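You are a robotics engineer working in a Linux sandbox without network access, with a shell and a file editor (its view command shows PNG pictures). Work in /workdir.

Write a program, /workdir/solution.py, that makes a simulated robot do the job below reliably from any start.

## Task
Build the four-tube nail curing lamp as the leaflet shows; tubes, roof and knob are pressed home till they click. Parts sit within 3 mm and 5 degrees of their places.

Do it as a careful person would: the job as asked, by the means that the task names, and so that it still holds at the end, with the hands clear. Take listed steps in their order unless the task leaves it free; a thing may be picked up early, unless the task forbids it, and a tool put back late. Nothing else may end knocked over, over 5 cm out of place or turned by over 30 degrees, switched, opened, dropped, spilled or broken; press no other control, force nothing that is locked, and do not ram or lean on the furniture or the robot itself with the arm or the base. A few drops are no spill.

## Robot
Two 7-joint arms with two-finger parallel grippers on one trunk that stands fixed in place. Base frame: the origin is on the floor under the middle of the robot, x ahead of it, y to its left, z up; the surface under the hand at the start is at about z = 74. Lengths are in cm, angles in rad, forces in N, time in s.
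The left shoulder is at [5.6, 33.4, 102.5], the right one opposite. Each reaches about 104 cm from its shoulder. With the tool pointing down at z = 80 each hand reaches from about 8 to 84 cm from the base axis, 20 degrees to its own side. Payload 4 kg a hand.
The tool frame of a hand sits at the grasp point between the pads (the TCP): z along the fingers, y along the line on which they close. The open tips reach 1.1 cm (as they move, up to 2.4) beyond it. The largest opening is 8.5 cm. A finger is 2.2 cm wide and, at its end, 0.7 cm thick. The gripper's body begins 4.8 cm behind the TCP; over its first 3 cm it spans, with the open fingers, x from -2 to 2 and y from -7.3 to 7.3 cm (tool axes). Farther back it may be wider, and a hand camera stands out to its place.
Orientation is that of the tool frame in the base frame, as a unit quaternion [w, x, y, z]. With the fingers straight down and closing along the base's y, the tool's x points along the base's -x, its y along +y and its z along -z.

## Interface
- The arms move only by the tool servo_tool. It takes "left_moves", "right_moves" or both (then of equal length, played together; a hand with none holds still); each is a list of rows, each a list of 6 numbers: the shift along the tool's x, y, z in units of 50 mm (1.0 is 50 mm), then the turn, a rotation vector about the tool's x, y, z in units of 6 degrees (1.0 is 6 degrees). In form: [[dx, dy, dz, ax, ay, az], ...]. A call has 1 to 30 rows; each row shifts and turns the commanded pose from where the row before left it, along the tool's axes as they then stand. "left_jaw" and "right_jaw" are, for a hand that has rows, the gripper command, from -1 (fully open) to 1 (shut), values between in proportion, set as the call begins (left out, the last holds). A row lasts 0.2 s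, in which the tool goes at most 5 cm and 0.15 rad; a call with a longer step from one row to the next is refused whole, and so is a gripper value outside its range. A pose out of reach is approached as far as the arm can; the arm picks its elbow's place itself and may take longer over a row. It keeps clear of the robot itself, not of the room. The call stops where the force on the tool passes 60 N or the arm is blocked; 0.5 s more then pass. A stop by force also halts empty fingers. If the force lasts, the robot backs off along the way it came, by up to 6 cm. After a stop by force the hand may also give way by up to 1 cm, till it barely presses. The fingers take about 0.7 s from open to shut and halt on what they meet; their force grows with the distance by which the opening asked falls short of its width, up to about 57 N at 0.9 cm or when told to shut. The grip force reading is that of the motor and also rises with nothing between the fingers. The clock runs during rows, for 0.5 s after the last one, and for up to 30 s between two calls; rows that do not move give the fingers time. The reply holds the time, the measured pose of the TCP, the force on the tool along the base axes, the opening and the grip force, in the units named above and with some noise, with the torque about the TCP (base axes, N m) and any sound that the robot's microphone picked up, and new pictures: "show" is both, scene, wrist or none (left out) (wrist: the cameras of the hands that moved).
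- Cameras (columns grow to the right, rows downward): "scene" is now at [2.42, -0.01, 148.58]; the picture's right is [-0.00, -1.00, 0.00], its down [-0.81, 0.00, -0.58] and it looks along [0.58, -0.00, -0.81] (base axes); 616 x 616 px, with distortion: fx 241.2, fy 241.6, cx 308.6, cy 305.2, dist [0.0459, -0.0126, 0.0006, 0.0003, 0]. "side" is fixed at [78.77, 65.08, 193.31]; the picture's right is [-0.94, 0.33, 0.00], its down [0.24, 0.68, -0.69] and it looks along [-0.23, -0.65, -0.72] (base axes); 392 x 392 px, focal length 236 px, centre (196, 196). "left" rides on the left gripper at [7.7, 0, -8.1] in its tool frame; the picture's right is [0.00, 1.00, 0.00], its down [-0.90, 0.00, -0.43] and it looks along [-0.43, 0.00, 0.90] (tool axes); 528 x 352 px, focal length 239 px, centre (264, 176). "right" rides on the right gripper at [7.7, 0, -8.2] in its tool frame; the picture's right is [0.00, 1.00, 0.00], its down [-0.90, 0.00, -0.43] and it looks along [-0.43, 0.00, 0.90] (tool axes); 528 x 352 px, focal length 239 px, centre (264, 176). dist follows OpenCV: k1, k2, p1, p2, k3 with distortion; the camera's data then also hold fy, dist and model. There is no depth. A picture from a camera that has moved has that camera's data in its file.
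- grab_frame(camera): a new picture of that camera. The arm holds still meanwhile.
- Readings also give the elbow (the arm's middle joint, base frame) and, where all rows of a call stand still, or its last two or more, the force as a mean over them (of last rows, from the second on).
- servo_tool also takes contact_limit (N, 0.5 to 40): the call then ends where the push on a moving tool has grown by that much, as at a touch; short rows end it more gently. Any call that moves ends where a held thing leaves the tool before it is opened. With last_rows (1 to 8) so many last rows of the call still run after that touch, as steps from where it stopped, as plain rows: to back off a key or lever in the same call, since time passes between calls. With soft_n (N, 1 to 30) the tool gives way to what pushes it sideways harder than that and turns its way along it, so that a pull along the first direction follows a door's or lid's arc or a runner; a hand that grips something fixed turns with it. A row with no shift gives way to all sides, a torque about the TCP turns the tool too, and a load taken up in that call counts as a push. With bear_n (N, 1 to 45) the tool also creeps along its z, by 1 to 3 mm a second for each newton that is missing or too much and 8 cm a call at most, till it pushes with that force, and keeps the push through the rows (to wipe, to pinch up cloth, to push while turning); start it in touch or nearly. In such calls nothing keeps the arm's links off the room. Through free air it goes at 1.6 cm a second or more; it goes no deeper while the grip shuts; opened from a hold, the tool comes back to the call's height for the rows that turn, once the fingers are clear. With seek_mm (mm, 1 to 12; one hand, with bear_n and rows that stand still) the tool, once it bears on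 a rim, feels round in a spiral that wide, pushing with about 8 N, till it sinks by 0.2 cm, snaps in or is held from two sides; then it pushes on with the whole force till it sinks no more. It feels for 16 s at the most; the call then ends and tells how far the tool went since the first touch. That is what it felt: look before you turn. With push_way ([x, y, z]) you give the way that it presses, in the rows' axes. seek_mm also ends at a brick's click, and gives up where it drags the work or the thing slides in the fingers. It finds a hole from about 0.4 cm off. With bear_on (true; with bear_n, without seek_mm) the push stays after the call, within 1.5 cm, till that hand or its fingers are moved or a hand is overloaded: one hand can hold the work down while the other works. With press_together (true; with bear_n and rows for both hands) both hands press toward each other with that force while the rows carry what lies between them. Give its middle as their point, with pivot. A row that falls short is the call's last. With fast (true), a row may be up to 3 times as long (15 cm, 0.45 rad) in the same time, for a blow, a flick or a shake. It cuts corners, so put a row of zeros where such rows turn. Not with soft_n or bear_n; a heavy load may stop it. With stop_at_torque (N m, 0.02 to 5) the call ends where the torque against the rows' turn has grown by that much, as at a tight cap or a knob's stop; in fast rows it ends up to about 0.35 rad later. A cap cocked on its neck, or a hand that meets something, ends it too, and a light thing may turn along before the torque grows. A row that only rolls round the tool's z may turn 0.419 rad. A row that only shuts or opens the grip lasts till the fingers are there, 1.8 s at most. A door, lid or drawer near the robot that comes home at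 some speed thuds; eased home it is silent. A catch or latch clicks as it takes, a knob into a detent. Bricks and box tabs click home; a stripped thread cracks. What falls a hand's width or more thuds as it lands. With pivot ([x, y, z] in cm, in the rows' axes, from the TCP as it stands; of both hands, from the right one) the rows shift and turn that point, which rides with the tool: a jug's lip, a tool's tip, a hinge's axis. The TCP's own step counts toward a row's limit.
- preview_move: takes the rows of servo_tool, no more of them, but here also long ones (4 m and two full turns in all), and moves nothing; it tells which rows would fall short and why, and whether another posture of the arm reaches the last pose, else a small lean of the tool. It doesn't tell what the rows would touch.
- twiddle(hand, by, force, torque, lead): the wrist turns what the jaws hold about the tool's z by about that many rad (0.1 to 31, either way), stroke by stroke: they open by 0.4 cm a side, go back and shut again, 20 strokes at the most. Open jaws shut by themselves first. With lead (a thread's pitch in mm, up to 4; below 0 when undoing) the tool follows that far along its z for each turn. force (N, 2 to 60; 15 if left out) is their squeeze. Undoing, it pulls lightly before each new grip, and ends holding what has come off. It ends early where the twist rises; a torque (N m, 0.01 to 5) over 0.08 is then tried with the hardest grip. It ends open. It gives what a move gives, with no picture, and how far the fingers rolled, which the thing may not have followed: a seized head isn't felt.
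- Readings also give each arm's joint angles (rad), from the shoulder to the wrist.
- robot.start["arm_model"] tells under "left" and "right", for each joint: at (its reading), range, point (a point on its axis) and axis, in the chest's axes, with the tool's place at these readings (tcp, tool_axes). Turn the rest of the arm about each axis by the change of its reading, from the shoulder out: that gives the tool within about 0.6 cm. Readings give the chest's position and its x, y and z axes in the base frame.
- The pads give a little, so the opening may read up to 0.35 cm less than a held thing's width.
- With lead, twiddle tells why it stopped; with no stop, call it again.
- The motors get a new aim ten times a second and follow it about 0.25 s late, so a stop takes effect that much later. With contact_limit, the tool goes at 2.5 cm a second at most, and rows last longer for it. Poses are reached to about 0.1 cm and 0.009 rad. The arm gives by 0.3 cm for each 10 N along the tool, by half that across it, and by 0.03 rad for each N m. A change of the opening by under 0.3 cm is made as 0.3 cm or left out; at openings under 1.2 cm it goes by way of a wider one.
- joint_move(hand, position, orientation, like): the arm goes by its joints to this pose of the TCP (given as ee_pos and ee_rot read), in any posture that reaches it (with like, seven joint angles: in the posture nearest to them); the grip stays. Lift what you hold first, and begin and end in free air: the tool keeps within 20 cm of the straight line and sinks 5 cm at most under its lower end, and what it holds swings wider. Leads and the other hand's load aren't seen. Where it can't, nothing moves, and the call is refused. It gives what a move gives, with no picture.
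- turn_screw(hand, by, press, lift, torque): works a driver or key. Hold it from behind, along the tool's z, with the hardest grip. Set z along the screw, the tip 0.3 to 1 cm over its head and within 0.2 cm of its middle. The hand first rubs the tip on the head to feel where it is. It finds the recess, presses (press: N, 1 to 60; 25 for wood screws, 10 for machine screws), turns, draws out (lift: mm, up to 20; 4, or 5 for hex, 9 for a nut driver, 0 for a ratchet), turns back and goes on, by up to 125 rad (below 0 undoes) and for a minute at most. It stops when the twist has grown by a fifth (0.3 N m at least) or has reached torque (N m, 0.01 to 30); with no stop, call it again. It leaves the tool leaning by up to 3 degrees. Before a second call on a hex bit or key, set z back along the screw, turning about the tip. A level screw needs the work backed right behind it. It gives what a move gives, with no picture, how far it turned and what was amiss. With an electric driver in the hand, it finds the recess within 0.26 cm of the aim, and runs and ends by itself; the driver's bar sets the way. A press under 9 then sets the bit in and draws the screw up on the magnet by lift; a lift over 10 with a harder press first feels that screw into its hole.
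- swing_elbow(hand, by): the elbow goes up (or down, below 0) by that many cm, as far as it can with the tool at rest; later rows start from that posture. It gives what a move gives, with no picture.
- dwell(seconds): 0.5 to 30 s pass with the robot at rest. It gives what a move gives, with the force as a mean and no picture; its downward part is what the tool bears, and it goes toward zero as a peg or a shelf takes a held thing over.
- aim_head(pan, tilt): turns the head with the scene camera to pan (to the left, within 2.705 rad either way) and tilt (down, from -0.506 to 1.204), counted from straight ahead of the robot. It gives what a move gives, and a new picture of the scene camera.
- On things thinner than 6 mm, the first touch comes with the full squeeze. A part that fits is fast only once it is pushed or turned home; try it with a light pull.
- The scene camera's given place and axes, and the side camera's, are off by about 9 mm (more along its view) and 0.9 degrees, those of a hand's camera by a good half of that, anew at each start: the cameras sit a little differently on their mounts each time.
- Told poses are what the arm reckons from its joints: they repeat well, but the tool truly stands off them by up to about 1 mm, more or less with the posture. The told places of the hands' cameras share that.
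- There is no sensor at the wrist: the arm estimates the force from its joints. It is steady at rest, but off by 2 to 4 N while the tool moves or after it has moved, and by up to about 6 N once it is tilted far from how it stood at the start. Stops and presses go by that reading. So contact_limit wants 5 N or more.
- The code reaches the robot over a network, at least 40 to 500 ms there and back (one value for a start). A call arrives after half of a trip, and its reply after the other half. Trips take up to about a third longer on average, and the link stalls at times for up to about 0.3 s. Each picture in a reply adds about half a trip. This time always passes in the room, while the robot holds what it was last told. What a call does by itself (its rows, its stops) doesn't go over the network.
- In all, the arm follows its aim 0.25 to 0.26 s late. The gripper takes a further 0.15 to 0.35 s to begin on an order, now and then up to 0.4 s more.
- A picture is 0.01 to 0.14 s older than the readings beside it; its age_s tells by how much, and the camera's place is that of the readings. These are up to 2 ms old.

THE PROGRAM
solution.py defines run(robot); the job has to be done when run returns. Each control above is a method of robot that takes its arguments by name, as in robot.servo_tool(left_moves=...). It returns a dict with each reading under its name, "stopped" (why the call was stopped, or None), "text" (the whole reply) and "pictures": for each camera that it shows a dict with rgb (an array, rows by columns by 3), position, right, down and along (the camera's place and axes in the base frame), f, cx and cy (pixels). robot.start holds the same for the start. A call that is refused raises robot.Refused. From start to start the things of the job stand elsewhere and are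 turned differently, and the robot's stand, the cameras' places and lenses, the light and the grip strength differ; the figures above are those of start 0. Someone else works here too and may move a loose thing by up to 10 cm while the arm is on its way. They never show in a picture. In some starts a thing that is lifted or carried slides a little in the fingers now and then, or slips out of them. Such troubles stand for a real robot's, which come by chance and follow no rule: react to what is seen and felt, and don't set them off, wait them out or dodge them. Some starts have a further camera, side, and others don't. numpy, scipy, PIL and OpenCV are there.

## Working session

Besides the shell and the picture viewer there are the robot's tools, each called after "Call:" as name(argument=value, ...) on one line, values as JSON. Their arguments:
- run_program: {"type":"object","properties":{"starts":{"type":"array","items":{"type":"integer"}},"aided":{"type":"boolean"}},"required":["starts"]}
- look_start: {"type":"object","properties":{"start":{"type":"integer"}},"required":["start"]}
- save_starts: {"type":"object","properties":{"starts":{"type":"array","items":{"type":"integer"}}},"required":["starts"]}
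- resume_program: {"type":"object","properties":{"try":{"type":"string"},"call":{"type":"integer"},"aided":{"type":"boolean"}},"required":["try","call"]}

Start 0 reads:
t: 0.0
left_ee_pos: [44.84, 30.76, 107.97]
left_ee_rot: [0.001, 0.0, 1.0, 0.0]
left_ft_force: [0.0, 0.0, 0.0]
left_wrist_torque: [0.0, 0.0, 0.0]
left_finger_gap: 8.53
left_gripper_force: 0.1
left_joint angles: [-0.824, 0.693, -1.663, 1.513, 0.693, 1.672, 2.358]
left_elbow: [22.98, 53.19, 135.33]
right_ee_pos: [44.42, -11.85, 107.63]
right_ee_rot: [0.0, 0.0, 1.0, 0.0]
right_ft_force: [0.0, 0.0, 0.0]
right_wrist_torque: [0.0, 0.0, 0.0]
right_finger_gap: 8.53
right_gripper_force: 0.1
right_joint angles: [0.134, 0.356, -0.539, 1.379, 0.18, 1.457, 2.475]
right_elbow: [20.29, -31.7, 141.99]
chest position: [0.01, 0.02, 102.48]
chest axes: [[1.0, 0.0, 0.0], [0.0, 1.0, 0.0], [0.0, 0.0, 1.0]]
head pan, tilt: [-0.002, 0.949]
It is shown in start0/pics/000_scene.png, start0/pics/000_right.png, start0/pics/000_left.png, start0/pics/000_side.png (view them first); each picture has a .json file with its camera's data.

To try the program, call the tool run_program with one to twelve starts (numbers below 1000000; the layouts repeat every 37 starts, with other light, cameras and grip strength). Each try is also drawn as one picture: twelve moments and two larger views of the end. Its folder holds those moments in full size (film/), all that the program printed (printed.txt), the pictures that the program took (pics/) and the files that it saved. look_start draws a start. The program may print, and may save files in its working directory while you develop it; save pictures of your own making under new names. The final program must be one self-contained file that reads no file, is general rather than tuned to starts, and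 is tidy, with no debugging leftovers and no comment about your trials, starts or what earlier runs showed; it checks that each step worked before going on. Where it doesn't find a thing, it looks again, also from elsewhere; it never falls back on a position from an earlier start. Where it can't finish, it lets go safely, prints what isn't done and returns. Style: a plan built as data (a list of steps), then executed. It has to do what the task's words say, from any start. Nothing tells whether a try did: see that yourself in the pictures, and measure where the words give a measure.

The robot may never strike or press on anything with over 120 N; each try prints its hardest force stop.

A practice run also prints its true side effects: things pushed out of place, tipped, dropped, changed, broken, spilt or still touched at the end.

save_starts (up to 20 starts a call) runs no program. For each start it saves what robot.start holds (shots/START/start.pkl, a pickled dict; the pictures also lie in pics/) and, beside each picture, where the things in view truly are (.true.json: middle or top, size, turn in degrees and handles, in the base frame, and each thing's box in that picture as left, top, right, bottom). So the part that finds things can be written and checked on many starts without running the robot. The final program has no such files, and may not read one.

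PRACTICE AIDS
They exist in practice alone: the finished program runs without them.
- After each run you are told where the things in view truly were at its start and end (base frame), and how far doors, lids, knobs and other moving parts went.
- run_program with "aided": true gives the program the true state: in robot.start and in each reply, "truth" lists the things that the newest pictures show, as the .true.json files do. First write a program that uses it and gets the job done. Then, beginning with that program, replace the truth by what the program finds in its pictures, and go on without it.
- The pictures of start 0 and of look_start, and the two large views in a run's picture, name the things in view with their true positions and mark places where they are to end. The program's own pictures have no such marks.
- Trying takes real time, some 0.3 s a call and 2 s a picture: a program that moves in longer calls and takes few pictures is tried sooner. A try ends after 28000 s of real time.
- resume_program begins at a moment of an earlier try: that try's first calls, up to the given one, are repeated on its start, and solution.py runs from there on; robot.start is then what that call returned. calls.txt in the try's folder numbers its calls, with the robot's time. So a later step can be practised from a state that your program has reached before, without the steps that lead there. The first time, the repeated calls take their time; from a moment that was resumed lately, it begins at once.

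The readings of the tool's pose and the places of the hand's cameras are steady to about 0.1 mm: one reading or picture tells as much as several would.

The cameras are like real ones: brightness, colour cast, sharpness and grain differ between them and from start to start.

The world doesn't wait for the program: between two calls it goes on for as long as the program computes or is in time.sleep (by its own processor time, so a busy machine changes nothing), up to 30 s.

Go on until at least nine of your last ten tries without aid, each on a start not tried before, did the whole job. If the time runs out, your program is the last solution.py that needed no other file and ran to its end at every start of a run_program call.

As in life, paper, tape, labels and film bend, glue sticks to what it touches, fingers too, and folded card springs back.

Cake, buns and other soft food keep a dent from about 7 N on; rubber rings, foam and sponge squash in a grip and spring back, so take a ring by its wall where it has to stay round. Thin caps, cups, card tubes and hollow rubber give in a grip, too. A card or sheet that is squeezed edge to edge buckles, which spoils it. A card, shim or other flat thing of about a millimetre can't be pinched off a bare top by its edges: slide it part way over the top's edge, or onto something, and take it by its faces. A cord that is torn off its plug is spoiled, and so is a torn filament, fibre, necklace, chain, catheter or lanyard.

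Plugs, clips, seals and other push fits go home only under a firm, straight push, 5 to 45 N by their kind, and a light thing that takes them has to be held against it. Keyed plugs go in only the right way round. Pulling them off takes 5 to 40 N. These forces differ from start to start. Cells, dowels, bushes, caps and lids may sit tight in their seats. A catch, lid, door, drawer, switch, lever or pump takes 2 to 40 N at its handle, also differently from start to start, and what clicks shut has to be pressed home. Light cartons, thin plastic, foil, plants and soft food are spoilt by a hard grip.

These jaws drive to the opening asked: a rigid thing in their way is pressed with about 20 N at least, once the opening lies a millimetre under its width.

```bash
cd /workdir; ls -laR . | head -60; cat start0/pics/*.json; nproc; python3 -V; pip list 2>/dev/null
```

```text
.:
total 16
drwxr-xr-x  4 agent agent 4096 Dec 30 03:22 .
drwxr-xr-x 22 root  root  4096 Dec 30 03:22 ..
drwxr-xr-x  2 agent agent 4096 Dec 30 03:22 pics
drwxr-xr-x  3 agent agent 4096 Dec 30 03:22 start0

./pics:
total 8
drwxr-xr-x 2 agent agent 4096 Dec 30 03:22 .
drwxr-xr-x 4 agent agent 4096 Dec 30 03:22 ..

./start0:
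total 12
drwxr-xr-x 3 agent agent 4096 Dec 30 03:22 .
drwxr-xr-x 4 agent agent 4096 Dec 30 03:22 ..
drwxr-xr-x 2 agent agent 4096 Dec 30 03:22 pics

./start0/pics:
total 1488
drwxr-xr-x 2 agent agent   4096 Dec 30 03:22 .
drwxr-xr-x 3 agent agent   4096 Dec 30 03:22 ..
-rw-r--r-- 1 agent agent    193 Jan  1  1970 000_left.json
-rw-r--r-- 1 agent agent 272500 Jan  1  1970 000_left.png
-rw-r--r-- 1 agent agent    196 Jan  1  1970 000_right.json
-rw-r--r-- 1 agent agent 304803 Jan  1  1970 000_right.png
-rw-r--r-- 1 agent agent    271 Jan  1  1970 000_scene.json
-rw-r--r-- 1 agent agent 633145 Jan  1  1970 000_scene.png
-rw-r--r-- 1 agent agent    196 Jan  1  1970 000_side.json
-rw-r--r-- 1 agent agent 282461 Jan  1  1970 000_side.png
{"position": [37.11, 30.74, 116.08], "right": [-0.0007, 1.0, -0.0005], "down": [0.9024, 0.0009, 0.431], "along": [0.431, -0.0001, -0.9024], "f": 238.6, "cx": 264.0, "cy": 176.0, "age_s": 0.041}{"position": [36.67, -11.87, 115.76], "right": [0.0001, 1.0, -0.0001], "down": [0.9035, -0.0001, 0.4286], "along": [0.4286, -0.0001, -0.9035], "f": 238.6, "cx": 264.0, "cy": 176.0, "age_s": 0.033}{"position": [2.42, -0.01, 148.58], "right": [-0.0011, -1.0, 0.0], "down": [-0.8128, 0.0009, -0.5826], "along": [0.5826, -0.0006, -0.8128], "f": 241.2, "cx": 308.6, "cy": 305.2, "fy": 241.6, "dist": [0.0459, -0.0126, 0.0006, 0.0003, 0], "model": "radial", "age_s": 0.036}{"position": [78.77, 65.08, 193.31], "right": [-0.9446, 0.3282, 0.0], "down": [0.2366, 0.6809, -0.6931], "along": [-0.2275, -0.6547, -0.7208], "f": 236.2, "cx": 196.0, "cy": 196.0, "age_s": 0.041}2
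Python 3.13.15
```

View /workdir/start0/pics/000_scene.png

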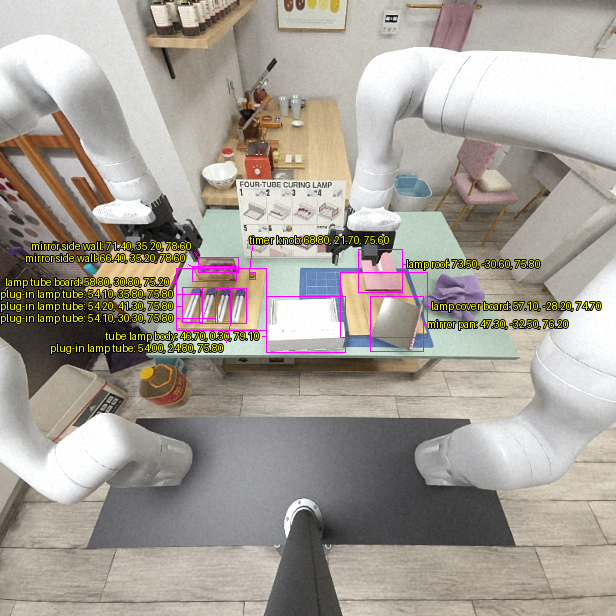

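View /workdir/start0/pics/000_right.png

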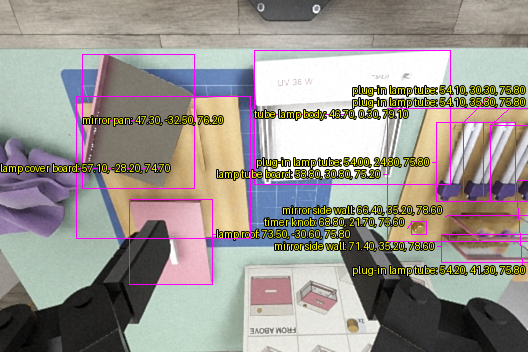

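View /workdir/start0/pics/000_left.png

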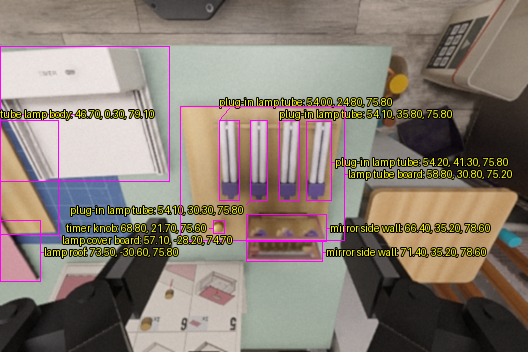

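View /workdir/start0/pics/000_side.png

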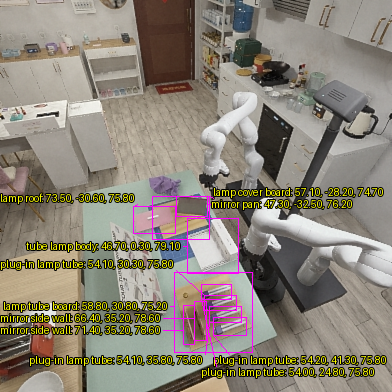

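Call:
save_starts(starts=[0,1,2,3,4,5,6,7,8,9,10,11,12,13,14,15,16,17,18,19])

```text
shots/0: start.pkl, pics/000_scene.true.json, pics/000_right.true.json, pics/000_left.true.json, pics/000_side.true.json
shots/1: start.pkl, pics/000_scene.true.json, pics/000_right.true.json, pics/000_left.true.json, pics/000_side.true.json
shots/2: start.pkl, pics/000_scene.true.json, pics/000_right.true.json, pics/000_left.true.json, pics/000_side.true.json
shots/3: start.pkl, pics/000_scene.true.json, pics/000_right.true.json, pics/000_left.true.json, pics/000_side.true.json
shots/4: start.pkl, pics/000_scene.true.json, pics/000_right.true.json, pics/000_left.true.json, pics/000_side.true.json
shots/5: start.pkl, pics/000_scene.true.json, pics/000_right.true.json, pics/000_left.true.json, pics/000_side.true.json
shots/6: start.pkl, pics/000_scene.true.json, pics/000_right.true.json, pics/000_left.true.json, pics/000_side.true.json
shots/7: start.pkl, pics/000_scene.true.json, pics/000_right.true.json, pics/000_left.true.json, pics/000_side.true.json
shots/8: start.pkl, pics/000_scene.true.json, pics/000_right.true.json, pics/000_left.true.json, pics/000_side.true.json
shots/9: start.pkl, pics/000_scene.true.json, pics/000_right.true.json, pics/000_left.true.json, pics/000_side.true.json
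shots/10: start.pkl, pics/000_scene.true.json, pics/000_right.true.json, pics/000_left.true.json, pics/000_side.true.json
shots/11: start.pkl, pics/000_scene.true.json, pics/000_right.true.json, pics/000_left.true.json, pics/000_side.true.json
shots/12: start.pkl, pics/000_scene.true.json, pics/000_right.true.json, pics/000_left.true.json, pics/000_side.true.json
shots/13: start.pkl, pics/000_scene.true.json, pics/000_right.true.json, pics/000_left.true.json, pics/000_side.true.json
shots/14: start.pkl, pics/000_scene.true.json, pics/000_right.true.json, pics/000_left.true.json, pics/000_side.true.json
shots/15: start.pkl, pics/000_scene.true.json, pics/000_right.true.json, pics/000_left.true.json, pics/000_side.true.json
shots/16: start.pkl, pics/000_scene.true.json, pics/000_right.true.json, pics/000_left.true.json, pics/000_side.true.json
shots/17: start.pkl, pics/000_scene.true.json, pics/000_right.true.json, pics/000_left.true.json, pics/000_side.true.json
shots/18: start.pkl, pics/000_scene.true.json, pics/000_right.true.json, pics/000_left.true.json, pics/000_side.true.json
shots/19: start.pkl, pics/000_scene.true.json, pics/000_right.true.json, pics/000_left.true.json, pics/000_side.true.json
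```

Call:
look_start(start=1)

```text
t: 0.0
left_ee_pos: [42.92, 33.42, 110.25]
left_ee_rot: [0.0, -0.001, 1.0, 0.0]
left_ft_force: [0.0, 0.0, 0.0]
left_wrist_torque: [0.0, 0.0, 0.0]
left_finger_gap: 8.51
left_gripper_force: 0.0
left_joint angles: [-0.965, 0.445, -1.447, 1.504, 0.442, 1.576, 2.674]
left_elbow: [15.07, 48.11, 140.7]
right_ee_pos: [45.36, -7.19, 109.89]
right_ee_rot: [-0.001, 0.0, 1.0, 0.0]
right_ft_force: [0.0, 0.0, 0.0]
right_wrist_torque: [0.0, 0.0, 0.0]
right_finger_gap: 8.51
right_gripper_force: 0.1
right_joint angles: [0.379, 0.405, -0.326, 1.201, 0.126, 1.557, 2.461]
right_elbow: [21.39, -27.49, 141.21]
chest position: [0.0, -0.0, 102.49]
chest axes: [[1.0, 0.0, 0.0], [0.0, 1.0, 0.0], [0.0, 0.0, 1.0]]
pictures: runs/002_start1/pics/000_scene.png, runs/002_start1/pics/000_right.png, runs/002_start1/pics/000_left.png, runs/002_start1/pics/000_side.png
```

```bash
cd /workdir; ls shots/0 shots/0/pics; cat shots/0/pics/000_scene.true.json; echo; python3 -c "
import pickle
s=pickle.load(open('shots/0/start.pkl','rb'))
for k,v in s.items():
    if k=='pictures':
        for c,p in v.items(): print(c,{a:(b if a!='rgb' else b.shape) for a,b in p.items()})
    else: print(k,v)
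"; python3 -c "import cv2,scipy,numpy,PIL;print(cv2.__version__,scipy.__version__,numpy.__version__,PIL.__version__)"; python3 -c "import matplotlib"; free -g
```

```text
shots/0:
pics
start.pkl

shots/0/pics:
000_left.json
000_left.png
000_left.true.json
000_right.json
000_right.png
000_right.true.json
000_scene.json
000_scene.png
000_scene.true.json
000_side.json
000_side.png
000_side.true.json
{"time_s": 0.0, "things": [{"name": "tube lamp body", "centre": [46.7, 0.3, 79.1], "size": [24.4, 21.0, 10.2], "yaw": 93.0, "tilt": 0, "foot_top_z": [74.0, 84.2], "box": [266, 296, 345, 352]}, {"name": "mirror pan", "centre": [47.3, -32.5, 76.2], "size": [19.0, 13.4, 1.6], "yaw": -25.0, "tilt": 3, "foot_top_z": [74.8, 77.6], "box": [370, 296, 423, 351]}, {"name": "mirror side wall", "centre": [66.4, 35.2, 78.6], "size": [14.5, 0.4, 7.7], "yaw": -91.0, "tilt": 0, "foot_top_z": [74.8, 82.5], "box": [192, 266, 236, 281]}, {"name": "mirror side wall", "centre": [71.4, 35.2, 78.6], "size": [14.5, 0.4, 7.7], "yaw": -91.0, "tilt": 0, "foot_top_z": [74.8, 82.5], "box": [198, 257, 238, 272]}, {"name": "plug-in lamp tube", "centre": [54.2, 41.3, 75.8], "size": [3.2, 2.0, 15.5], "yaw": -91.0, "tilt": 90, "foot_top_z": [74.8, 76.8], "box": [182, 287, 202, 322]}, {"name": "plug-in lamp tube", "centre": [54.1, 35.8, 75.8], "size": [3.2, 2.0, 15.5], "yaw": -91.0, "tilt": 90, "foot_top_z": [74.8, 76.8], "box": [199, 287, 217, 323]}, {"name": "plug-in lamp tube", "centre": [54.1, 30.3, 75.8], "size": [3.2, 2.0, 15.5], "yaw": -91.0, "tilt": 90, "foot_top_z": [74.8, 76.8], "box": [215, 288, 231, 323]}, {"name": "plug-in lamp tube", "centre": [54.0, 24.8, 75.8], "size": [3.2, 2.0, 15.5], "yaw": -91.0, "tilt": 90, "foot_top_z": [74.8, 76.8], "box": [230, 288, 246, 323]}, {"name": "lamp roof", "centre":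 [73.5, -30.6, 75.8], "size": [23.8, 13.9, 2.8], "yaw": -1.0, "tilt": 2, "foot_top_z": [74.0, 77.6], "box": [358, 249, 402, 292]}, {"name": "timer knob", "centre": [68.8, 21.7, 75.6], "size": [2.2, 2.2, 1.6], "yaw": -91.0, "tilt": 0, "foot_top_z": [74.8, 76.4], "box": [249, 272, 255, 279]}, {"name": "lamp tube board", "centre": [58.8, 30.8, 75.2], "size": [28.0, 29.0, 2.4], "yaw": -91.0, "tilt": 0, "foot_top_z": [74.0, 76.4], "box": [176, 268, 266, 330]}, {"name": "lamp cover board", "centre": [57.1, -28.2, 74.7], "size": [27.0, 29.0, 1.5], "yaw": -88.0, "tilt": 0, "foot_top_z": [74.0, 75.5], "box": [340, 272, 427, 337]}]}
stopped None
text t: 0.0
left_ee_pos: [44.84, 30.76, 107.97]
left_ee_rot: [0.001, 0.0, 1.0, 0.0]
left_ft_force: [0.0, 0.0, 0.0]
left_wrist_torque: [0.0, 0.0, 0.0]
left_finger_gap: 8.53
left_gripper_force: 0.1
left_joint angles: [-0.824, 0.693, -1.663, 1.513, 0.693, 1.672, 2.358]
left_elbow: [22.98, 53.19, 135.33]
right_ee_pos: [44.42, -11.85, 107.63]
right_ee_rot: [0.0, 0.0, 1.0, 0.0]
right_ft_force: [0.0, 0.0, 0.0]
right_wrist_torque: [0.0, 0.0, 0.0]
right_finger_gap: 8.53
right_gripper_force: 0.1
right_joint angles: [0.134, 0.356, -0.539, 1.379, 0.18, 1.457, 2.475]
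right_elbow: [20.29, -31.7, 141.99]
chest position: [0.01, 0.02, 102.48]
chest axes: [[1.0, 0.0, 0.0], [0.0, 1.0, 0.0], [0.0, 0.0, 1.0]]
head pan, tilt: [-0.002, 0.949]
t 0.0
left_ee_pos [44.84, 30.76, 107.97]
left_ee_rot [0.001, 0.0, 1.0, 0.0]
left_ft_force [0.0, 0.0, 0.0]
left_wrist_torque [0.0, 0.0, 0.0]
left_finger_gap 8.53
left_gripper_force 0.1
left_joint angles [-0.824, 0.693, -1.663, 1.513, 0.693, 1.672, 2.358]
left_elbow [22.98, 53.19, 135.33]
right_ee_pos [44.42, -11.85, 107.63]
right_ee_rot [0.0, 0.0, 1.0, 0.0]
right_ft_force [0.0, 0.0, 0.0]
right_wrist_torque [0.0, 0.0, 0.0]
right_finger_gap 8.53
right_gripper_force 0.1
right_joint angles [0.134, 0.356, -0.539, 1.379, 0.18, 1.457, 2.475]
right_elbow [20.29, -31.7, 141.99]
chest position [0.01, 0.02, 102.48]
chest axes [[1.0, 0.0, 0.0], [0.0, 1.0, 0.0], [0.0, 0.0, 1.0]]
head pan, tilt [-0.002, 0.949]
scene {'position': array([ 2.4200e+00, -1.0000e-02,  1.4858e+02]), 'right': array([-0.0011, -1.    ,  0.    ]), 'down': array([-0.8128,  0.0009, -0.5826]), 'along': array([ 5.826e-01, -6.000e-04, -8.128e-01]), 'f': 241.2, 'cx': 308.6, 'cy': 305.2, 'fy': 241.6, 'dist': array([ 0.0459, -0.0126,  0.0006,  0.0003,  0.    ]), 'model': 'radial', 'age_s': 0.036, 'rgb': (616, 616, 3)}
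right {'position': array([ 36.67, -11.87, 115.76]), 'right': array([ 1.e-04,  1.e+00, -1.e-04]), 'down': array([ 9.035e-01, -1.000e-04,  4.286e-01]), 'along': array([ 4.286e-01, -1.000e-04, -9.035e-01]), 'f': 238.6, 'cx': 264.0, 'cy': 176.0, 'age_s': 0.033, 'rgb': (352, 528, 3)}
left {'position': array([ 37.11,  30.74, 116.08]), 'right': array([-7.e-04,  1.e+00, -5.e-04]), 'down': array([9.024e-01, 9.000e-04, 4.310e-01]), 'along': array([ 4.310e-01, -1.000e-04, -9.024e-01]), 'f': 238.6, 'cx': 264.0, 'cy': 176.0, 'age_s': 0.041, 'rgb': (352, 528, 3)}
side {'position': array([ 78.77,  65.08, 193.31]), 'right': array([-0.9446,  0.3282,  0.    ]), 'down': array([ 0.2366,  0.6809, -0.6931]), 'along': array([-0.2275, -0.6547, -0.7208]), 'f': 236.2, 'cx': 196.0, 'cy': 196.0, 'age_s': 0.041, 'rgb': (392, 392, 3)}
arm_model {'left': {'at': [-0.8231, 0.69202, -1.66365, 1.51355, 0.69377, 1.67255, 2.35864], 'range': [[-3.05433, 3.05433], [-2.19911, 2.19911], [-3.05433, 3.05433], [0.03491, 2.53073], [-3.05433, 3.05433], [-2.04204, 2.04204], [-3.05433, 3.05433]], 'point': [[6.0, 33.0, -12.84], [5.61, 33.37, 0.0], [14.27, 43.64, 16.2], [23.02, 53.17, 32.8], [37.35, 38.23, 35.36], [44.8, 30.79, 36.45], [44.82, 30.77, 19.7]], 'axis': [[0.0, 0.0, -1.0], [-0.7333, 0.6799, 0.0], [0.4339, 0.4679, 0.7699], [0.5892, 0.4992, -0.6354], [0.7054, -0.7013, 0.1031], [0.705, 0.7092, 0.0008], [0.0017, -0.0006, -1.0]], 'slides': [False, False, False, False, False, False, False], 'tcp': [44.84, 30.76, 5.5], 'tool_axes': [[-1.0, -0.0005, -0.0017], [-0.0005, 1.0, -0.0006], [0.0017, -0.0006, -1.0]]}, 'right': {'at': [0.13491, 0.35517, -0.53896, 1.37846, 0.18029, 1.45735, 2.47488], 'range': [[-3.05433, 3.05433], [-2.19911, 2.19911], [-3.05433, 3.05433], [0.03491, 2.53073], [-3.05433, 3.05433], [-2.04204, 2.04204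], [-3.05433, 3.05433]], 'point': [[6.0, -33.0, -12.84], [6.07, -33.53, 0.0], [13.41, -33.18, 19.72], [20.28, -31.69, 39.56], [36.18, -18.39, 37.3], [44.44, -11.87, 36.1], [44.42, -11.85, 19.35]], 'axis': [[0.0, 0.0, 1.0], [-0.1346, 0.9909, 0.0], [-0.3446, -0.0468, -0.9376], [-0.5923, 0.7857, 0.1785], [-0.7808, -0.6144, 0.1138], [-0.6184, 0.7859, 0.0004], [0.0007, 0.0001, 1.0]], 'slides': [False, False, False, False, False, False, False], 'tcp': [44.41, -11.85, 5.15], 'tool_axes': [[-1.0, 0.0001, 0.0007], [0.0001, 1.0, -0.0001], [-0.0007, -0.0001, -1.0]]}}
4.12.0 1.16.1 2.3.5 12.3.0
               total        used        free      shared  buff/cache   available
Mem:               3           0           3           0           0           3
Swap:              0           0           0Traceback (most recent call last):
  File "<string>", line 1, in <module>
    import matplotlib
ModuleNotFoundError: No module named 'matplotlib'
```

View /workdir/runs/002_start1/pics/000_scene.png

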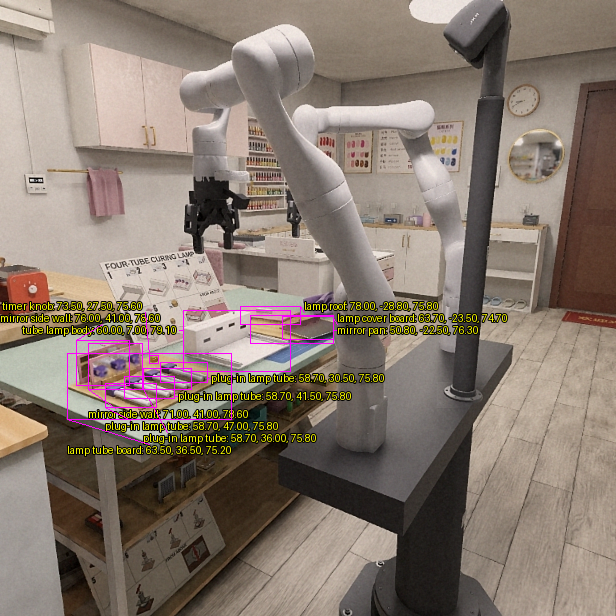

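```bash
cd /workdir; cat > survey.py <<'E'
import pickle,json,glob,sys
import numpy as np
for i in range(int(sys.argv[1]),int(sys.argv[2])):
    s=pickle.load(open(f'shots/{i}/start.pkl','rb'))
    T={}
    for f in glob.glob(f'shots/{i}/pics/*.true.json'):
        for t in json.load(open(f))['things']:
            T[(t['name'],tuple(t['centre']))]=t
    print('==',i,'L',s['left_ee_pos'],'R',s['right_ee_pos'],'head',s.get('head pan, tilt'),{c:(np.round(p['position']).tolist(),p['rgb'].shape[:2],p['f'],p.get('model')) for c,p in s['pictures'].items() if c in('scene','side')},[ (p['f'],p['rgb'].shape,p.get('model')) for c,p in s['pictures'].items() if c in('left','right')],s['chest position'])
    for k in sorted(T):
        t=T[k]; print('   ',t['name'],t['centre'],t['size'],t['yaw'],t['tilt'],t['foot_top_z'], {a:b for a,b in t.items() if a not in('name','centre','size','yaw','tilt','foot_top_z','box')} or '')
E
python3 survey.py 0 12
```

```text
== 0 L [44.84, 30.76, 107.97] R [44.42, -11.85, 107.63] head [-0.002, 0.949] {'scene': ([2.0, -0.0, 149.0], (616, 616), 241.2, 'radial'), 'side': ([79.0, 65.0, 193.0], (392, 392), 236.2, None)} [(238.6, (352, 528, 3), None), (238.6, (352, 528, 3), None)] [0.01, 0.02, 102.48]
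    lamp cover board [57.1, -28.2, 74.7] [27.0, 29.0, 1.5] -88.0 0 [74.0, 75.5] 
    lamp roof [73.5, -30.6, 75.8] [23.8, 13.9, 2.8] -1.0 2 [74.0, 77.6] 
    lamp tube board [58.8, 30.8, 75.2] [28.0, 29.0, 2.4] -91.0 0 [74.0, 76.4] 
    mirror pan [47.3, -32.5, 76.2] [19.0, 13.4, 1.6] -25.0 3 [74.8, 77.6] 
    mirror side wall [66.4, 35.2, 78.6] [14.5, 0.4, 7.7] -91.0 0 [74.8, 82.5] 
    mirror side wall [71.4, 35.2, 78.6] [14.5, 0.4, 7.7] -91.0 0 [74.8, 82.5] 
    plug-in lamp tube [54.0, 24.8, 75.8] [3.2, 2.0, 15.5] -91.0 90 [74.8, 76.8] 
    plug-in lamp tube [54.1, 30.3, 75.8] [3.2, 2.0, 15.5] -91.0 90 [74.8, 76.8] 
    plug-in lamp tube [54.1, 35.8, 75.8] [3.2, 2.0, 15.5] -91.0 90 [74.8, 76.8] 
    plug-in lamp tube [54.2, 41.3, 75.8] [3.2, 2.0, 15.5] -91.0 90 [74.8, 76.8] 
    timer knob [68.8, 21.7, 75.6] [2.2, 2.2, 1.6] -91.0 0 [74.8, 76.4] 
    tube lamp body [46.7, 0.3, 79.1] [24.4, 21.0, 10.2] 93.0 0 [74.0, 84.2] 
== 1 L [42.92, 33.42, 110.25] R [45.36, -7.19, 109.89] head None {'scene': ([-32.0, 111.0, 124.0], (616, 616), 474.7, 'radial'), 'side': ([88.0, 81.0, 168.0], (392, 392), 278.5, None)} [(238.6, (352, 528, 3), None), (238.6, (352, 528, 3), None)] [0.0, -0.0, 102.49]
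    lamp cover board [63.7, -23.5, 74.7] [27.0, 29.0, 1.5] -91.0 0 [74.0, 75.5] 
    lamp roof [78.0, -28.8, 75.8] [23.8, 13.9, 2.8] 4.0 2 [74.0, 77.6] 
    lamp tube board [63.5, 36.5, 75.2] [28.0, 29.0, 2.4] -90.0 0 [74.0, 76.4] 
    mirror pan [50.8, -22.5, 76.3] [19.0, 13.4, 1.6] 79.0 0 [75.5, 77.1] 
    mirror side wall [71.0, 41.0, 78.6] [14.5, 0.4, 7.7] -90.0 0 [74.8, 82.5] 
    mirror side wall [76.0, 41.0, 78.6] [14.5, 0.4, 7.7] -90.0 0 [74.8, 82.5] 
    plug-in lamp tube [58.7, 30.5, 75.8] [3.2, 2.0, 15.5] -90.0 90 [74.8, 76.8] 
    plug-in lamp tube [58.7, 36.0, 75.8] [3.2, 2.0, 15.5] -90.0 90 [74.8, 76.8] 
    plug-in lamp tube [58.7, 41.5, 75.8] [3.2, 2.0, 15.5] -90.0 90 [74.8, 76.8] 
    plug-in lamp tube [58.7, 47.0, 75.8] [3.2, 2.0, 15.5] -90.0 90 [74.8, 76.8] 
    timer knob [73.5, 27.5, 75.6] [2.2, 2.2, 1.6] -90.0 0 [74.8, 76.4] 
    tube lamp body [60.0, 7.0, 79.1] [24.4, 21.0, 10.2] -90.0 0 [74.0, 84.2] 
== 2 L [46.04, 28.9, 109.5] R [37.56, -1.88, 104.52] head None {'scene': ([89.0, 69.0, 193.0], (616, 616), 387.7, 'radial'), 'side': ([-37.0, 143.0, 176.0], (392, 392), 462.0, None)} [(238.6, (352, 528, 3), None), (238.6, (352, 528, 3), None)] [-0.01, 0.01, 102.48]
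    lamp cover board [51.2, -28.3, 74.7] [27.0, 29.0, 1.5] -85.0 0 [74.0, 75.5] 
    lamp roof [58.3, -27.8, 76.2] [23.8, 13.9, 2.8] -85.0 0 [74.8, 77.6] 
    lamp tube board [53.5, 31.5, 75.2] [28.0, 29.0, 2.4] -90.0 0 [74.0, 76.4] 
    mirror pan [43.8, -28.9, 76.3] [19.0, 13.4, 1.6] -85.0 0 [75.5, 77.1] 
    mirror side wall [61.0, 36.0, 78.6] [14.5, 0.4, 7.7] -90.0 0 [74.8, 82.5] 
    mirror side wall [66.0, 36.0, 78.6] [14.5, 0.4, 7.7] -90.0 0 [74.8, 82.5] 
    plug-in lamp tube [48.7, 25.5, 75.8] [3.2, 2.0, 15.5] -90.0 90 [74.8, 76.8] 
    plug-in lamp tube [48.7, 31.0, 75.8] [3.2, 2.0, 15.5] -90.0 90 [74.8, 76.8] 
    plug-in lamp tube [48.7, 36.5, 75.8] [3.2, 2.0, 15.5] -90.0 90 [74.8, 76.8] 
    plug-in lamp tube [48.7, 42.0, 75.8] [3.2, 2.0, 15.5] -90.0 90 [74.8, 76.8] 
    timer knob [63.5, 22.5, 75.6] [2.2, 2.2, 1.6] -90.0 0 [74.8, 76.4] 
    tube lamp body [50.0, 2.0, 79.1] [24.4, 21.0, 10.2] -90.0 0 [74.0, 84.2] 
== 3 L [43.66, 32.37, 109.34] R [45.4, -7.11, 103.33] head None {'scene': ([-92.0, 156.0, 212.0], (616, 616), 629.6, 'radial'), 'side': ([61.0, 85.0, 133.0], (392, 392), 353.0, None)} [(238.6, (352, 528, 3), None), (238.6, (352, 528, 3), None)] [0.0, -0.01, 102.47]
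    lamp cover board [68.5, -27.1, 74.7] [27.0, 29.0, 1.5] -92.0 0 [74.0, 75.5] 
    lamp roof [73.4, -27.1, 76.2] [23.8, 13.9, 2.8] 89.0 0 [74.8, 77.6] 
    lamp tube board [68.4, 31.3, 75.2] [28.0, 29.0, 2.4] -88.0 0 [74.0, 76.4] 
    mirror pan [54.9, -27.7, 76.2] [19.0, 13.4, 1.6] -82.0 10 [74.0, 78.4] 
    mirror side wall [75.8, 36.0, 78.6] [14.5, 0.4, 7.7] -88.0 0 [74.8, 82.5] 
    mirror side wall [80.8, 36.2, 78.6] [14.5, 0.4, 7.7] -88.0 0 [74.8, 82.5] 
    plug-in lamp tube [63.4, 41.7, 75.8] [3.2, 2.0, 15.5] -88.0 90 [74.8, 76.8] 
    plug-in lamp tube [63.5, 36.2, 75.8] [3.2, 2.0, 15.5] -88.0 90 [74.8, 76.8] 
    plug-in lamp tube [63.7, 30.7, 75.8] [3.2, 2.0, 15.5] -88.0 90 [74.8, 76.8] 
    plug-in lamp tube [63.9, 25.2, 75.8] [3.2, 2.0, 15.5] -88.0 90 [74.8, 76.8] 
    timer knob [78.7, 22.6, 75.6] [2.2, 2.2, 1.6] -88.0 0 [74.8, 76.4] 
    tube lamp body [65.0, 2.0, 79.1] [24.4, 21.0, 10.2] -90.0 0 [74.0, 84.2] 
== 4 L [50.18, 20.8, 101.71] R [47.39, -26.61, 104.43] head None {'scene': ([31.0, 71.0, 119.0], (616, 616), 632.5, 'radial'), 'side': ([-80.0, 49.0, 203.0], (392, 392), 258.4, None)} [(238.6, (352, 528, 3), None), (238.6, (352, 528, 3), None)] [-0.02, -0.03, 102.49]
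    lamp cover board [56.7, -43.5, 74.7] [27.0, 29.0, 1.5] -85.0 0 [74.0, 75.5] 
    lamp roof [63.9, -42.9, 76.2] [23.8, 13.9, 2.8] -85.0 0 [74.8, 77.6] 
    lamp tube board [58.5, 16.5, 75.2] [28.0, 29.0, 2.4] -90.0 0 [74.0, 76.4] 
    mirror pan [43.8, -41.6, 76.1] [19.0, 13.4, 1.6] -172.0 4 [74.8, 77.4] 
    mirror side wall [66.0, 21.0, 78.6] [14.5, 0.4, 7.7] -90.0 0 [74.8, 82.5] 
    mirror side wall [71.0, 21.0, 78.6] [14.5, 0.4, 7.7] -90.0 0 [74.8, 82.5] 
    plug-in lamp tube [53.7, 10.5, 75.8] [3.2, 2.0, 15.5] -90.0 90 [74.8, 76.8] 
    plug-in lamp tube [53.7, 16.0, 75.8] [3.2, 2.0, 15.5] -90.0 90 [74.8, 76.8] 
    plug-in lamp tube [53.7, 21.5, 75.8] [3.2, 2.0, 15.5] -90.0 90 [74.8, 76.8] 
    plug-in lamp tube [53.7, 27.0, 75.8] [3.2, 2.0, 15.5] -90.0 90 [74.8, 76.8] 
    timer knob [68.5, 7.5, 75.6] [2.2, 2.2, 1.6] -90.0 0 [74.8, 76.4] 
    tube lamp body [55.0, -13.0, 79.1] [24.4, 21.0, 10.2] -90.0 0 [74.0, 84.2] 
== 5 L [47.69, 26.07, 107.16] R [52.69, -13.4, 102.55] head None {'scene': ([-14.0, 137.0, 162.0], (616, 616), 815.0, 'radial'), 'side': ([2.0, 66.0, 145.0], (392, 392), 279.5, None)} [(238.6, (352, 528, 3), None), (238.6, (352, 528, 3), None)] [-0.01, -0.01, 102.47]
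    lamp cover board [57.9, -38.0, 74.7] [27.0, 29.0, 1.5] -93.0 0 [74.0, 75.5] 
    lamp roof [65.1, -38.4, 76.2] [23.8, 13.9, 2.8] -93.0 0 [74.8, 77.6] 
    lamp tube board [58.5, 21.5, 75.2] [28.0, 29.0, 2.4] -90.0 0 [74.0, 76.4] 
    mirror pan [45.8, -36.6, 76.3] [19.0, 13.4, 1.6] -178.0 0 [75.5, 77.1] 
    mirror side wall [66.0, 26.0, 78.6] [14.5, 0.4, 7.7] -90.0 0 [74.8, 82.5] 
    mirror side wall [71.0, 26.0, 78.6] [14.5, 0.4, 7.7] -90.0 0 [74.8, 82.5] 
    plug-in lamp tube [53.7, 15.5, 75.8] [3.2, 2.0, 15.5] -90.0 90 [74.8, 76.8] 
    plug-in lamp tube [53.7, 21.0, 75.8] [3.2, 2.0, 15.5] -90.0 90 [74.8, 76.8] 
    plug-in lamp tube [53.7, 26.5, 75.8] [3.2, 2.0, 15.5] -90.0 90 [74.8, 76.8] 
    plug-in lamp tube [53.7, 32.0, 75.8] [3.2, 2.0, 15.5] -90.0 90 [74.8, 76.8] 
    timer knob [68.5, 12.5, 75.6] [2.2, 2.2, 1.6] -90.0 0 [74.8, 76.4] 
    tube lamp body [55.0, -8.0, 79.1] [24.4, 21.0, 10.2] -90.0 0 [74.0, 84.2] 
    tube lamp leaflet [88.5, -4.9, 87.3] [42.0, 19.3, 26.5] -90.0 0 [74.0, 100.5] 
== 6 L [50.69, 36.89, 105.46] R [37.49, -3.39, 104.33] head [0.0, 0.801] {'scene': ([3.0, 0.0, 150.0], (616, 616), 267.6, 'radial'), 'side': ([102.0, 76.0, 163.0], (392, 392), 262.9, None)} [(238.6, (352, 528, 3), None), (238.6, (352, 528, 3), None)] [0.0, -0.0, 102.49]
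    lamp roof [69.4, -27.4, 76.2] [23.8, 13.9, 2.8] -90.0 0 [74.8, 77.6] 
    lamp tube board [63.5, 31.5, 75.2] [28.0, 29.0, 2.4] -90.0 0 [74.0, 76.4] 
    mirror pan [50.8, -32.3, 76.2] [19.0, 13.4, 1.6] 97.0 4 [74.8, 77.7] 
    mirror side wall [71.0, 36.0, 78.6] [14.5, 0.4, 7.7] -90.0 0 [74.8, 82.5] 
    mirror side wall [76.0, 36.0, 78.6] [14.5, 0.4, 7.7] -90.0 0 [74.8, 82.5] 
    plug-in lamp tube [58.7, 25.5, 75.8] [3.2, 2.0, 15.5] -90.0 90 [74.8, 76.8] 
    plug-in lamp tube [58.7, 31.0, 75.8] [3.2, 2.0, 15.5] -90.0 90 [74.8, 76.8] 
    plug-in lamp tube [58.7, 36.5, 75.8] [3.2, 2.0, 15.5] -90.0 90 [74.8, 76.8] 
    plug-in lamp tube [58.7, 42.0, 75.8] [3.2, 2.0, 15.5] -90.0 90 [74.8, 76.8] 
    timer knob [73.5, 22.5, 75.6] [2.2, 2.2, 1.6] -90.0 0 [74.8, 76.4] 
    tube lamp body [60.0, 2.0, 79.1] [24.4, 21.0, 10.2] -90.0 0 [74.0, 84.2] 
== 7 L [42.24, 18.17, 109.08] R [49.38, -22.65, 104.72] head None {'scene': ([6.0, 90.0, 178.0], (616, 616), 574.4, 'radial'), 'side': ([-96.0, -434.0, 167.0], (392, 392), 164.5, None)} [(238.6, (352, 528, 3), None), (238.6, (352, 528, 3), None)] [-0.02, 0.0, 102.5]
    lamp cover board [52.9, -42.3, 74.7] [27.0, 29.0, 1.5] -92.0 0 [74.0, 75.5] 
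    lamp roof [60.1, -42.6, 76.2] [23.8, 13.9, 2.8] -92.0 0 [74.8, 77.6] 
    lamp tube board [53.5, 16.5, 75.2] [28.0, 29.0, 2.4] -90.0 0 [74.0, 76.4] 
    mirror pan [39.5, -44.5, 76.2] [19.0, 13.4, 1.6] -98.0 11 [74.0, 78.5] 
    mirror side wall [61.0, 21.0, 78.6] [14.5, 0.4, 7.7] -90.0 0 [74.8, 82.5] 
    mirror side wall [66.0, 21.0, 78.6] [14.5, 0.4, 7.7] -90.0 0 [74.8, 82.5] 
    plug-in lamp tube [48.7, 10.5, 75.8] [3.2, 2.0, 15.5] -90.0 90 [74.8, 76.8] 
    plug-in lamp tube [48.7, 16.0, 75.8] [3.2, 2.0, 15.5] -90.0 90 [74.8, 76.8] 
    plug-in lamp tube [48.7, 21.5, 75.8] [3.2, 2.0, 15.5] -90.0 90 [74.8, 76.8] 
    plug-in lamp tube [48.7, 27.0, 75.8] [3.2, 2.0, 15.5] -90.0 90 [74.8, 76.8] 
    timer knob [63.5, 7.5, 75.6] [2.2, 2.2, 1.6] -90.0 0 [74.8, 76.4] 
    tube lamp body [50.8, -12.1, 79.1] [24.4, 21.0, 10.2] 89.0 0 [74.0, 84.2] 
    tube lamp leaflet [80.7, -16.3, 87.3] [42.0, 19.3, 26.5] -87.0 0 [74.0, 100.5] 
== 8 L [49.72, 29.4, 104.97] R [41.9, -18.92, 109.48] head None {'scene': ([-80.0, -7.0, 220.0], (616, 616), 246.4, 'radial'), 'side': ([-35.0, 45.0, 171.0], (392, 392), 220.8, None)} [(238.6, (352, 528, 3), None), (238.6, (352, 528, 3), None)] [-0.01, -0.01, 102.49]
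    lamp cover board [63.7, -36.6, 74.7] [27.0, 29.0, 1.5] -92.0 0 [74.0, 75.5] 
    lamp roof [70.9, -36.9, 76.2] [23.8, 13.9, 2.8] -92.0 0 [74.8, 77.6] 
    lamp tube board [63.5, 21.5, 75.2] [28.0, 29.0, 2.4] -90.0 0 [74.0, 76.4] 
    mirror pan [52.1, -35.8, 76.3] [19.0, 13.4, 1.6] -123.0 0 [75.5, 77.1] 
    mirror side wall [71.0, 26.0, 78.6] [14.5, 0.4, 7.7] -90.0 0 [74.8, 82.5] 
    mirror side wall [76.0, 26.0, 78.6] [14.5, 0.4, 7.7] -90.0 0 [74.8, 82.5] 
    plug-in lamp tube [58.7, 15.5, 75.8] [3.2, 2.0, 15.5] -90.0 90 [74.8, 76.8] 
    plug-in lamp tube [58.7, 21.0, 75.8] [3.2, 2.0, 15.5] -90.0 90 [74.8, 76.8] 
    plug-in lamp tube [58.7, 26.5, 75.8] [3.2, 2.0, 15.5] -90.0 90 [74.8, 76.8] 
    plug-in lamp tube [58.7, 32.0, 75.8] [3.2, 2.0, 15.5] -90.0 90 [74.8, 76.8] 
    timer knob [73.5, 12.5, 75.6] [2.2, 2.2, 1.6] -90.0 0 [74.8, 76.4] 
    tube lamp body [60.0, -8.0, 79.1] [24.4, 21.0, 10.2] -90.0 0 [74.0, 84.2] 
== 9 L [48.42, 24.71, 102.08] R [53.53, -9.19, 102.13] head None {'scene': ([-71.0, 19.0, 213.0], (616, 616), 246.4, 'radial'), 'side': ([58.0, 76.0, 162.0], (392, 392), 278.5, None)} [(238.6, (352, 528, 3), None), (238.6, (352, 528, 3), None)] [0.01, -0.0, 102.47]
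    lamp cover board [52.6, -34.1, 74.7] [27.0, 29.0, 1.5] -93.0 0 [74.0, 75.5] 
    lamp roof [68.9, -35.9, 75.8] [23.8, 13.9, 2.8] -5.0 2 [74.0, 77.6] 
    lamp tube board [53.5, 26.5, 75.2] [28.0, 29.0, 2.4] -90.0 0 [74.0, 76.4] 
    mirror pan [37.9, -38.4, 76.0] [19.0, 13.4, 1.6] 89.0 10 [74.0, 78.1] 
    mirror side wall [61.0, 31.0, 78.6] [14.5, 0.4, 7.7] -90.0 0 [74.8, 82.5] 
    mirror side wall [66.0, 31.0, 78.6] [14.5, 0.4, 7.7] -90.0 0 [74.8, 82.5] 
    plug-in lamp tube [48.7, 20.5, 75.8] [3.2, 2.0, 15.5] -90.0 90 [74.8, 76.8] 
    plug-in lamp tube [48.7, 26.0, 75.8] [3.2, 2.0, 15.5] -90.0 90 [74.8, 76.8] 
    plug-in lamp tube [48.7, 31.5, 75.8] [3.2, 2.0, 15.5] -90.0 90 [74.8, 76.8] 
    plug-in lamp tube [48.7, 37.0, 75.8] [3.2, 2.0, 15.5] -90.0 90 [74.8, 76.8] 
    timer knob [63.5, 17.5, 75.6] [2.2, 2.2, 1.6] -90.0 0 [74.8, 76.4] 
    tube lamp body [50.0, -3.0, 79.1] [24.4, 21.0, 10.2] -90.0 0 [74.0, 84.2] 
    tube lamp leaflet [83.8, -2.8, 87.3] [42.0, 19.3, 26.5] -99.0 0 [74.0, 100.5] 
== 10 L [49.68, 29.83, 108.1] R [43.85, -13.89, 107.12] head None {'scene': ([-27.0, 26.0, 216.0], (616, 616), 309.8, 'radial'), 'side': ([-84.0, 23.0, 158.0], (392, 392), 164.5, None)} [(238.6, (352, 528, 3), None), (238.6, (352, 528, 3), None)] [-0.0, -0.02, 102.47]
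    lamp cover board [62.6, -36.1, 74.7] [27.0, 29.0, 1.5] -92.0 0 [74.0, 75.5] 
    lamp roof [69.8, -36.4, 76.2] [23.8, 13.9, 2.8] -92.0 0 [74.8, 77.6] 
    lamp tube board [63.5, 21.5, 75.2] [28.0, 29.0, 2.4] -90.0 0 [74.0, 76.4] 
    mirror pan [50.6, -37.3, 76.3] [19.0, 13.4, 1.6] -115.0 0 [75.5, 77.1] 
    mirror side wall [71.0, 26.0, 78.6] [14.5, 0.4, 7.7] -90.0 0 [74.8, 82.5] 
    mirror side wall [76.0, 26.0, 78.6] [14.5, 0.4, 7.7] -90.0 0 [74.8, 82.5] 
    plug-in lamp tube [58.7, 15.5, 75.8] [3.2, 2.0, 15.5] -90.0 90 [74.8, 76.8] 
    plug-in lamp tube [58.7, 21.0, 75.8] [3.2, 2.0, 15.5] -90.0 90 [74.8, 76.8] 
    plug-in lamp tube [58.7, 26.5, 75.8] [3.2, 2.0, 15.5] -90.0 90 [74.8, 76.8] 
    plug-in lamp tube [58.7, 32.0, 75.8] [3.2, 2.0, 15.5] -90.0 90 [74.8, 76.8] 
    timer knob [73.5, 12.5, 75.6] [2.2, 2.2, 1.6] -90.0 0 [74.8, 76.4] 
    tube lamp body [60.0, -8.0, 79.1] [24.4, 21.0, 10.2] -90.0 0 [74.0, 84.2] 
== 11 L [51.64, 39.06, 107.02] R [45.5, -6.47, 109.67] head None {'scene': ([36.0, 60.0, 214.0], (616, 616), 323.1, 'radial'), 'side': ([-51.0, 147.0, 136.0], (392, 392), 401.4, None)} [(238.6, (352, 528, 3), None), (238.6, (352, 528, 3), None)] [-0.01, 0.01, 102.47]
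    lamp cover board [56.5, -23.6, 74.7] [27.0, 29.0, 1.5] -86.0 0 [74.0, 75.5] 
    lamp roof [63.7, -23.1, 76.2] [23.8, 13.9, 2.8] -86.0 0 [74.8, 77.6] 
    lamp tube board [58.5, 36.5, 75.2] [28.0, 29.0, 2.4] -90.0 0 [74.0, 76.4] 
    mirror pan [49.1, -24.1, 76.3] [19.0, 13.4, 1.6] -86.0 0 [75.5, 77.1] 
    mirror side wall [66.0, 41.0, 78.6] [14.5, 0.4, 7.7] -90.0 0 [74.8, 82.5] 
    mirror side wall [71.0, 41.0, 78.6] [14.5, 0.4, 7.7] -90.0 0 [74.8, 82.5] 
    plug-in lamp tube [53.7, 30.5, 75.8] [3.2, 2.0, 15.5] -90.0 90 [74.8, 76.8] 
    plug-in lamp tube [53.7, 36.0, 75.8] [3.2, 2.0, 15.5] -90.0 90 [74.8, 76.8] 
    plug-in lamp tube [53.7, 41.5, 75.8] [3.2, 2.0, 15.5] -90.0 90 [74.8, 76.8] 
    plug-in lamp tube [53.7, 47.0, 75.8] [3.2, 2.0, 15.5] -90.0 90 [74.8, 76.8] 
    timer knob [68.5, 27.5, 75.6] [2.2, 2.2, 1.6] -90.0 0 [74.8, 76.4] 
    tube lamp body [55.0, 7.0, 79.1] [24.4, 21.0, 10.2] -90.0 0 [74.0, 84.2] 
```

Call:
save_starts(starts=[20,21,22,23,24,25,26,27,28,29,30,31,32,33,34,35,36])

```text
shots/20: start.pkl, pics/000_scene.true.json, pics/000_right.true.json, pics/000_left.true.json, pics/000_side.true.json
shots/21: start.pkl, pics/000_scene.true.json, pics/000_right.true.json, pics/000_left.true.json, pics/000_side.true.json
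shots/22: start.pkl, pics/000_scene.true.json, pics/000_right.true.json, pics/000_left.true.json, pics/000_side.true.json
shots/23: start.pkl, pics/000_scene.true.json, pics/000_right.true.json, pics/000_left.true.json, pics/000_side.true.json
shots/24: start.pkl, pics/000_scene.true.json, pics/000_right.true.json, pics/000_left.true.json, pics/000_side.true.json
shots/25: start.pkl, pics/000_scene.true.json, pics/000_right.true.json, pics/000_left.true.json, pics/000_side.true.json
shots/26: start.pkl, pics/000_scene.true.json, pics/000_right.true.json, pics/000_left.true.json, pics/000_side.true.json
shots/27: start.pkl, pics/000_scene.true.json, pics/000_right.true.json, pics/000_left.true.json, pics/000_side.true.json
shots/28: start.pkl, pics/000_scene.true.json, pics/000_right.true.json, pics/000_left.true.json, pics/000_side.true.json
shots/29: start.pkl, pics/000_scene.true.json, pics/000_right.true.json, pics/000_left.true.json, pics/000_side.true.json
shots/30: start.pkl, pics/000_scene.true.json, pics/000_right.true.json, pics/000_left.true.json, pics/000_side.true.json
shots/31: start.pkl, pics/000_scene.true.json, pics/000_right.true.json, pics/000_left.true.json, pics/000_side.true.json
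shots/32: start.pkl, pics/000_scene.true.json, pics/000_right.true.json, pics/000_left.true.json, pics/000_side.true.json
shots/33: start.pkl, pics/000_scene.true.json, pics/000_right.true.json, pics/000_left.true.json, pics/000_side.true.json
shots/34: start.pkl, pics/000_scene.true.json, pics/000_right.true.json, pics/000_left.true.json, pics/000_side.true.json
shots/35: start.pkl, pics/000_scene.true.json, pics/000_right.true.json, pics/000_left.true.json, pics/000_side.true.json
shots/36: start.pkl, pics/000_scene.true.json, pics/000_right.true.json, pics/000_left.true.json, pics/000_side.true.json
```

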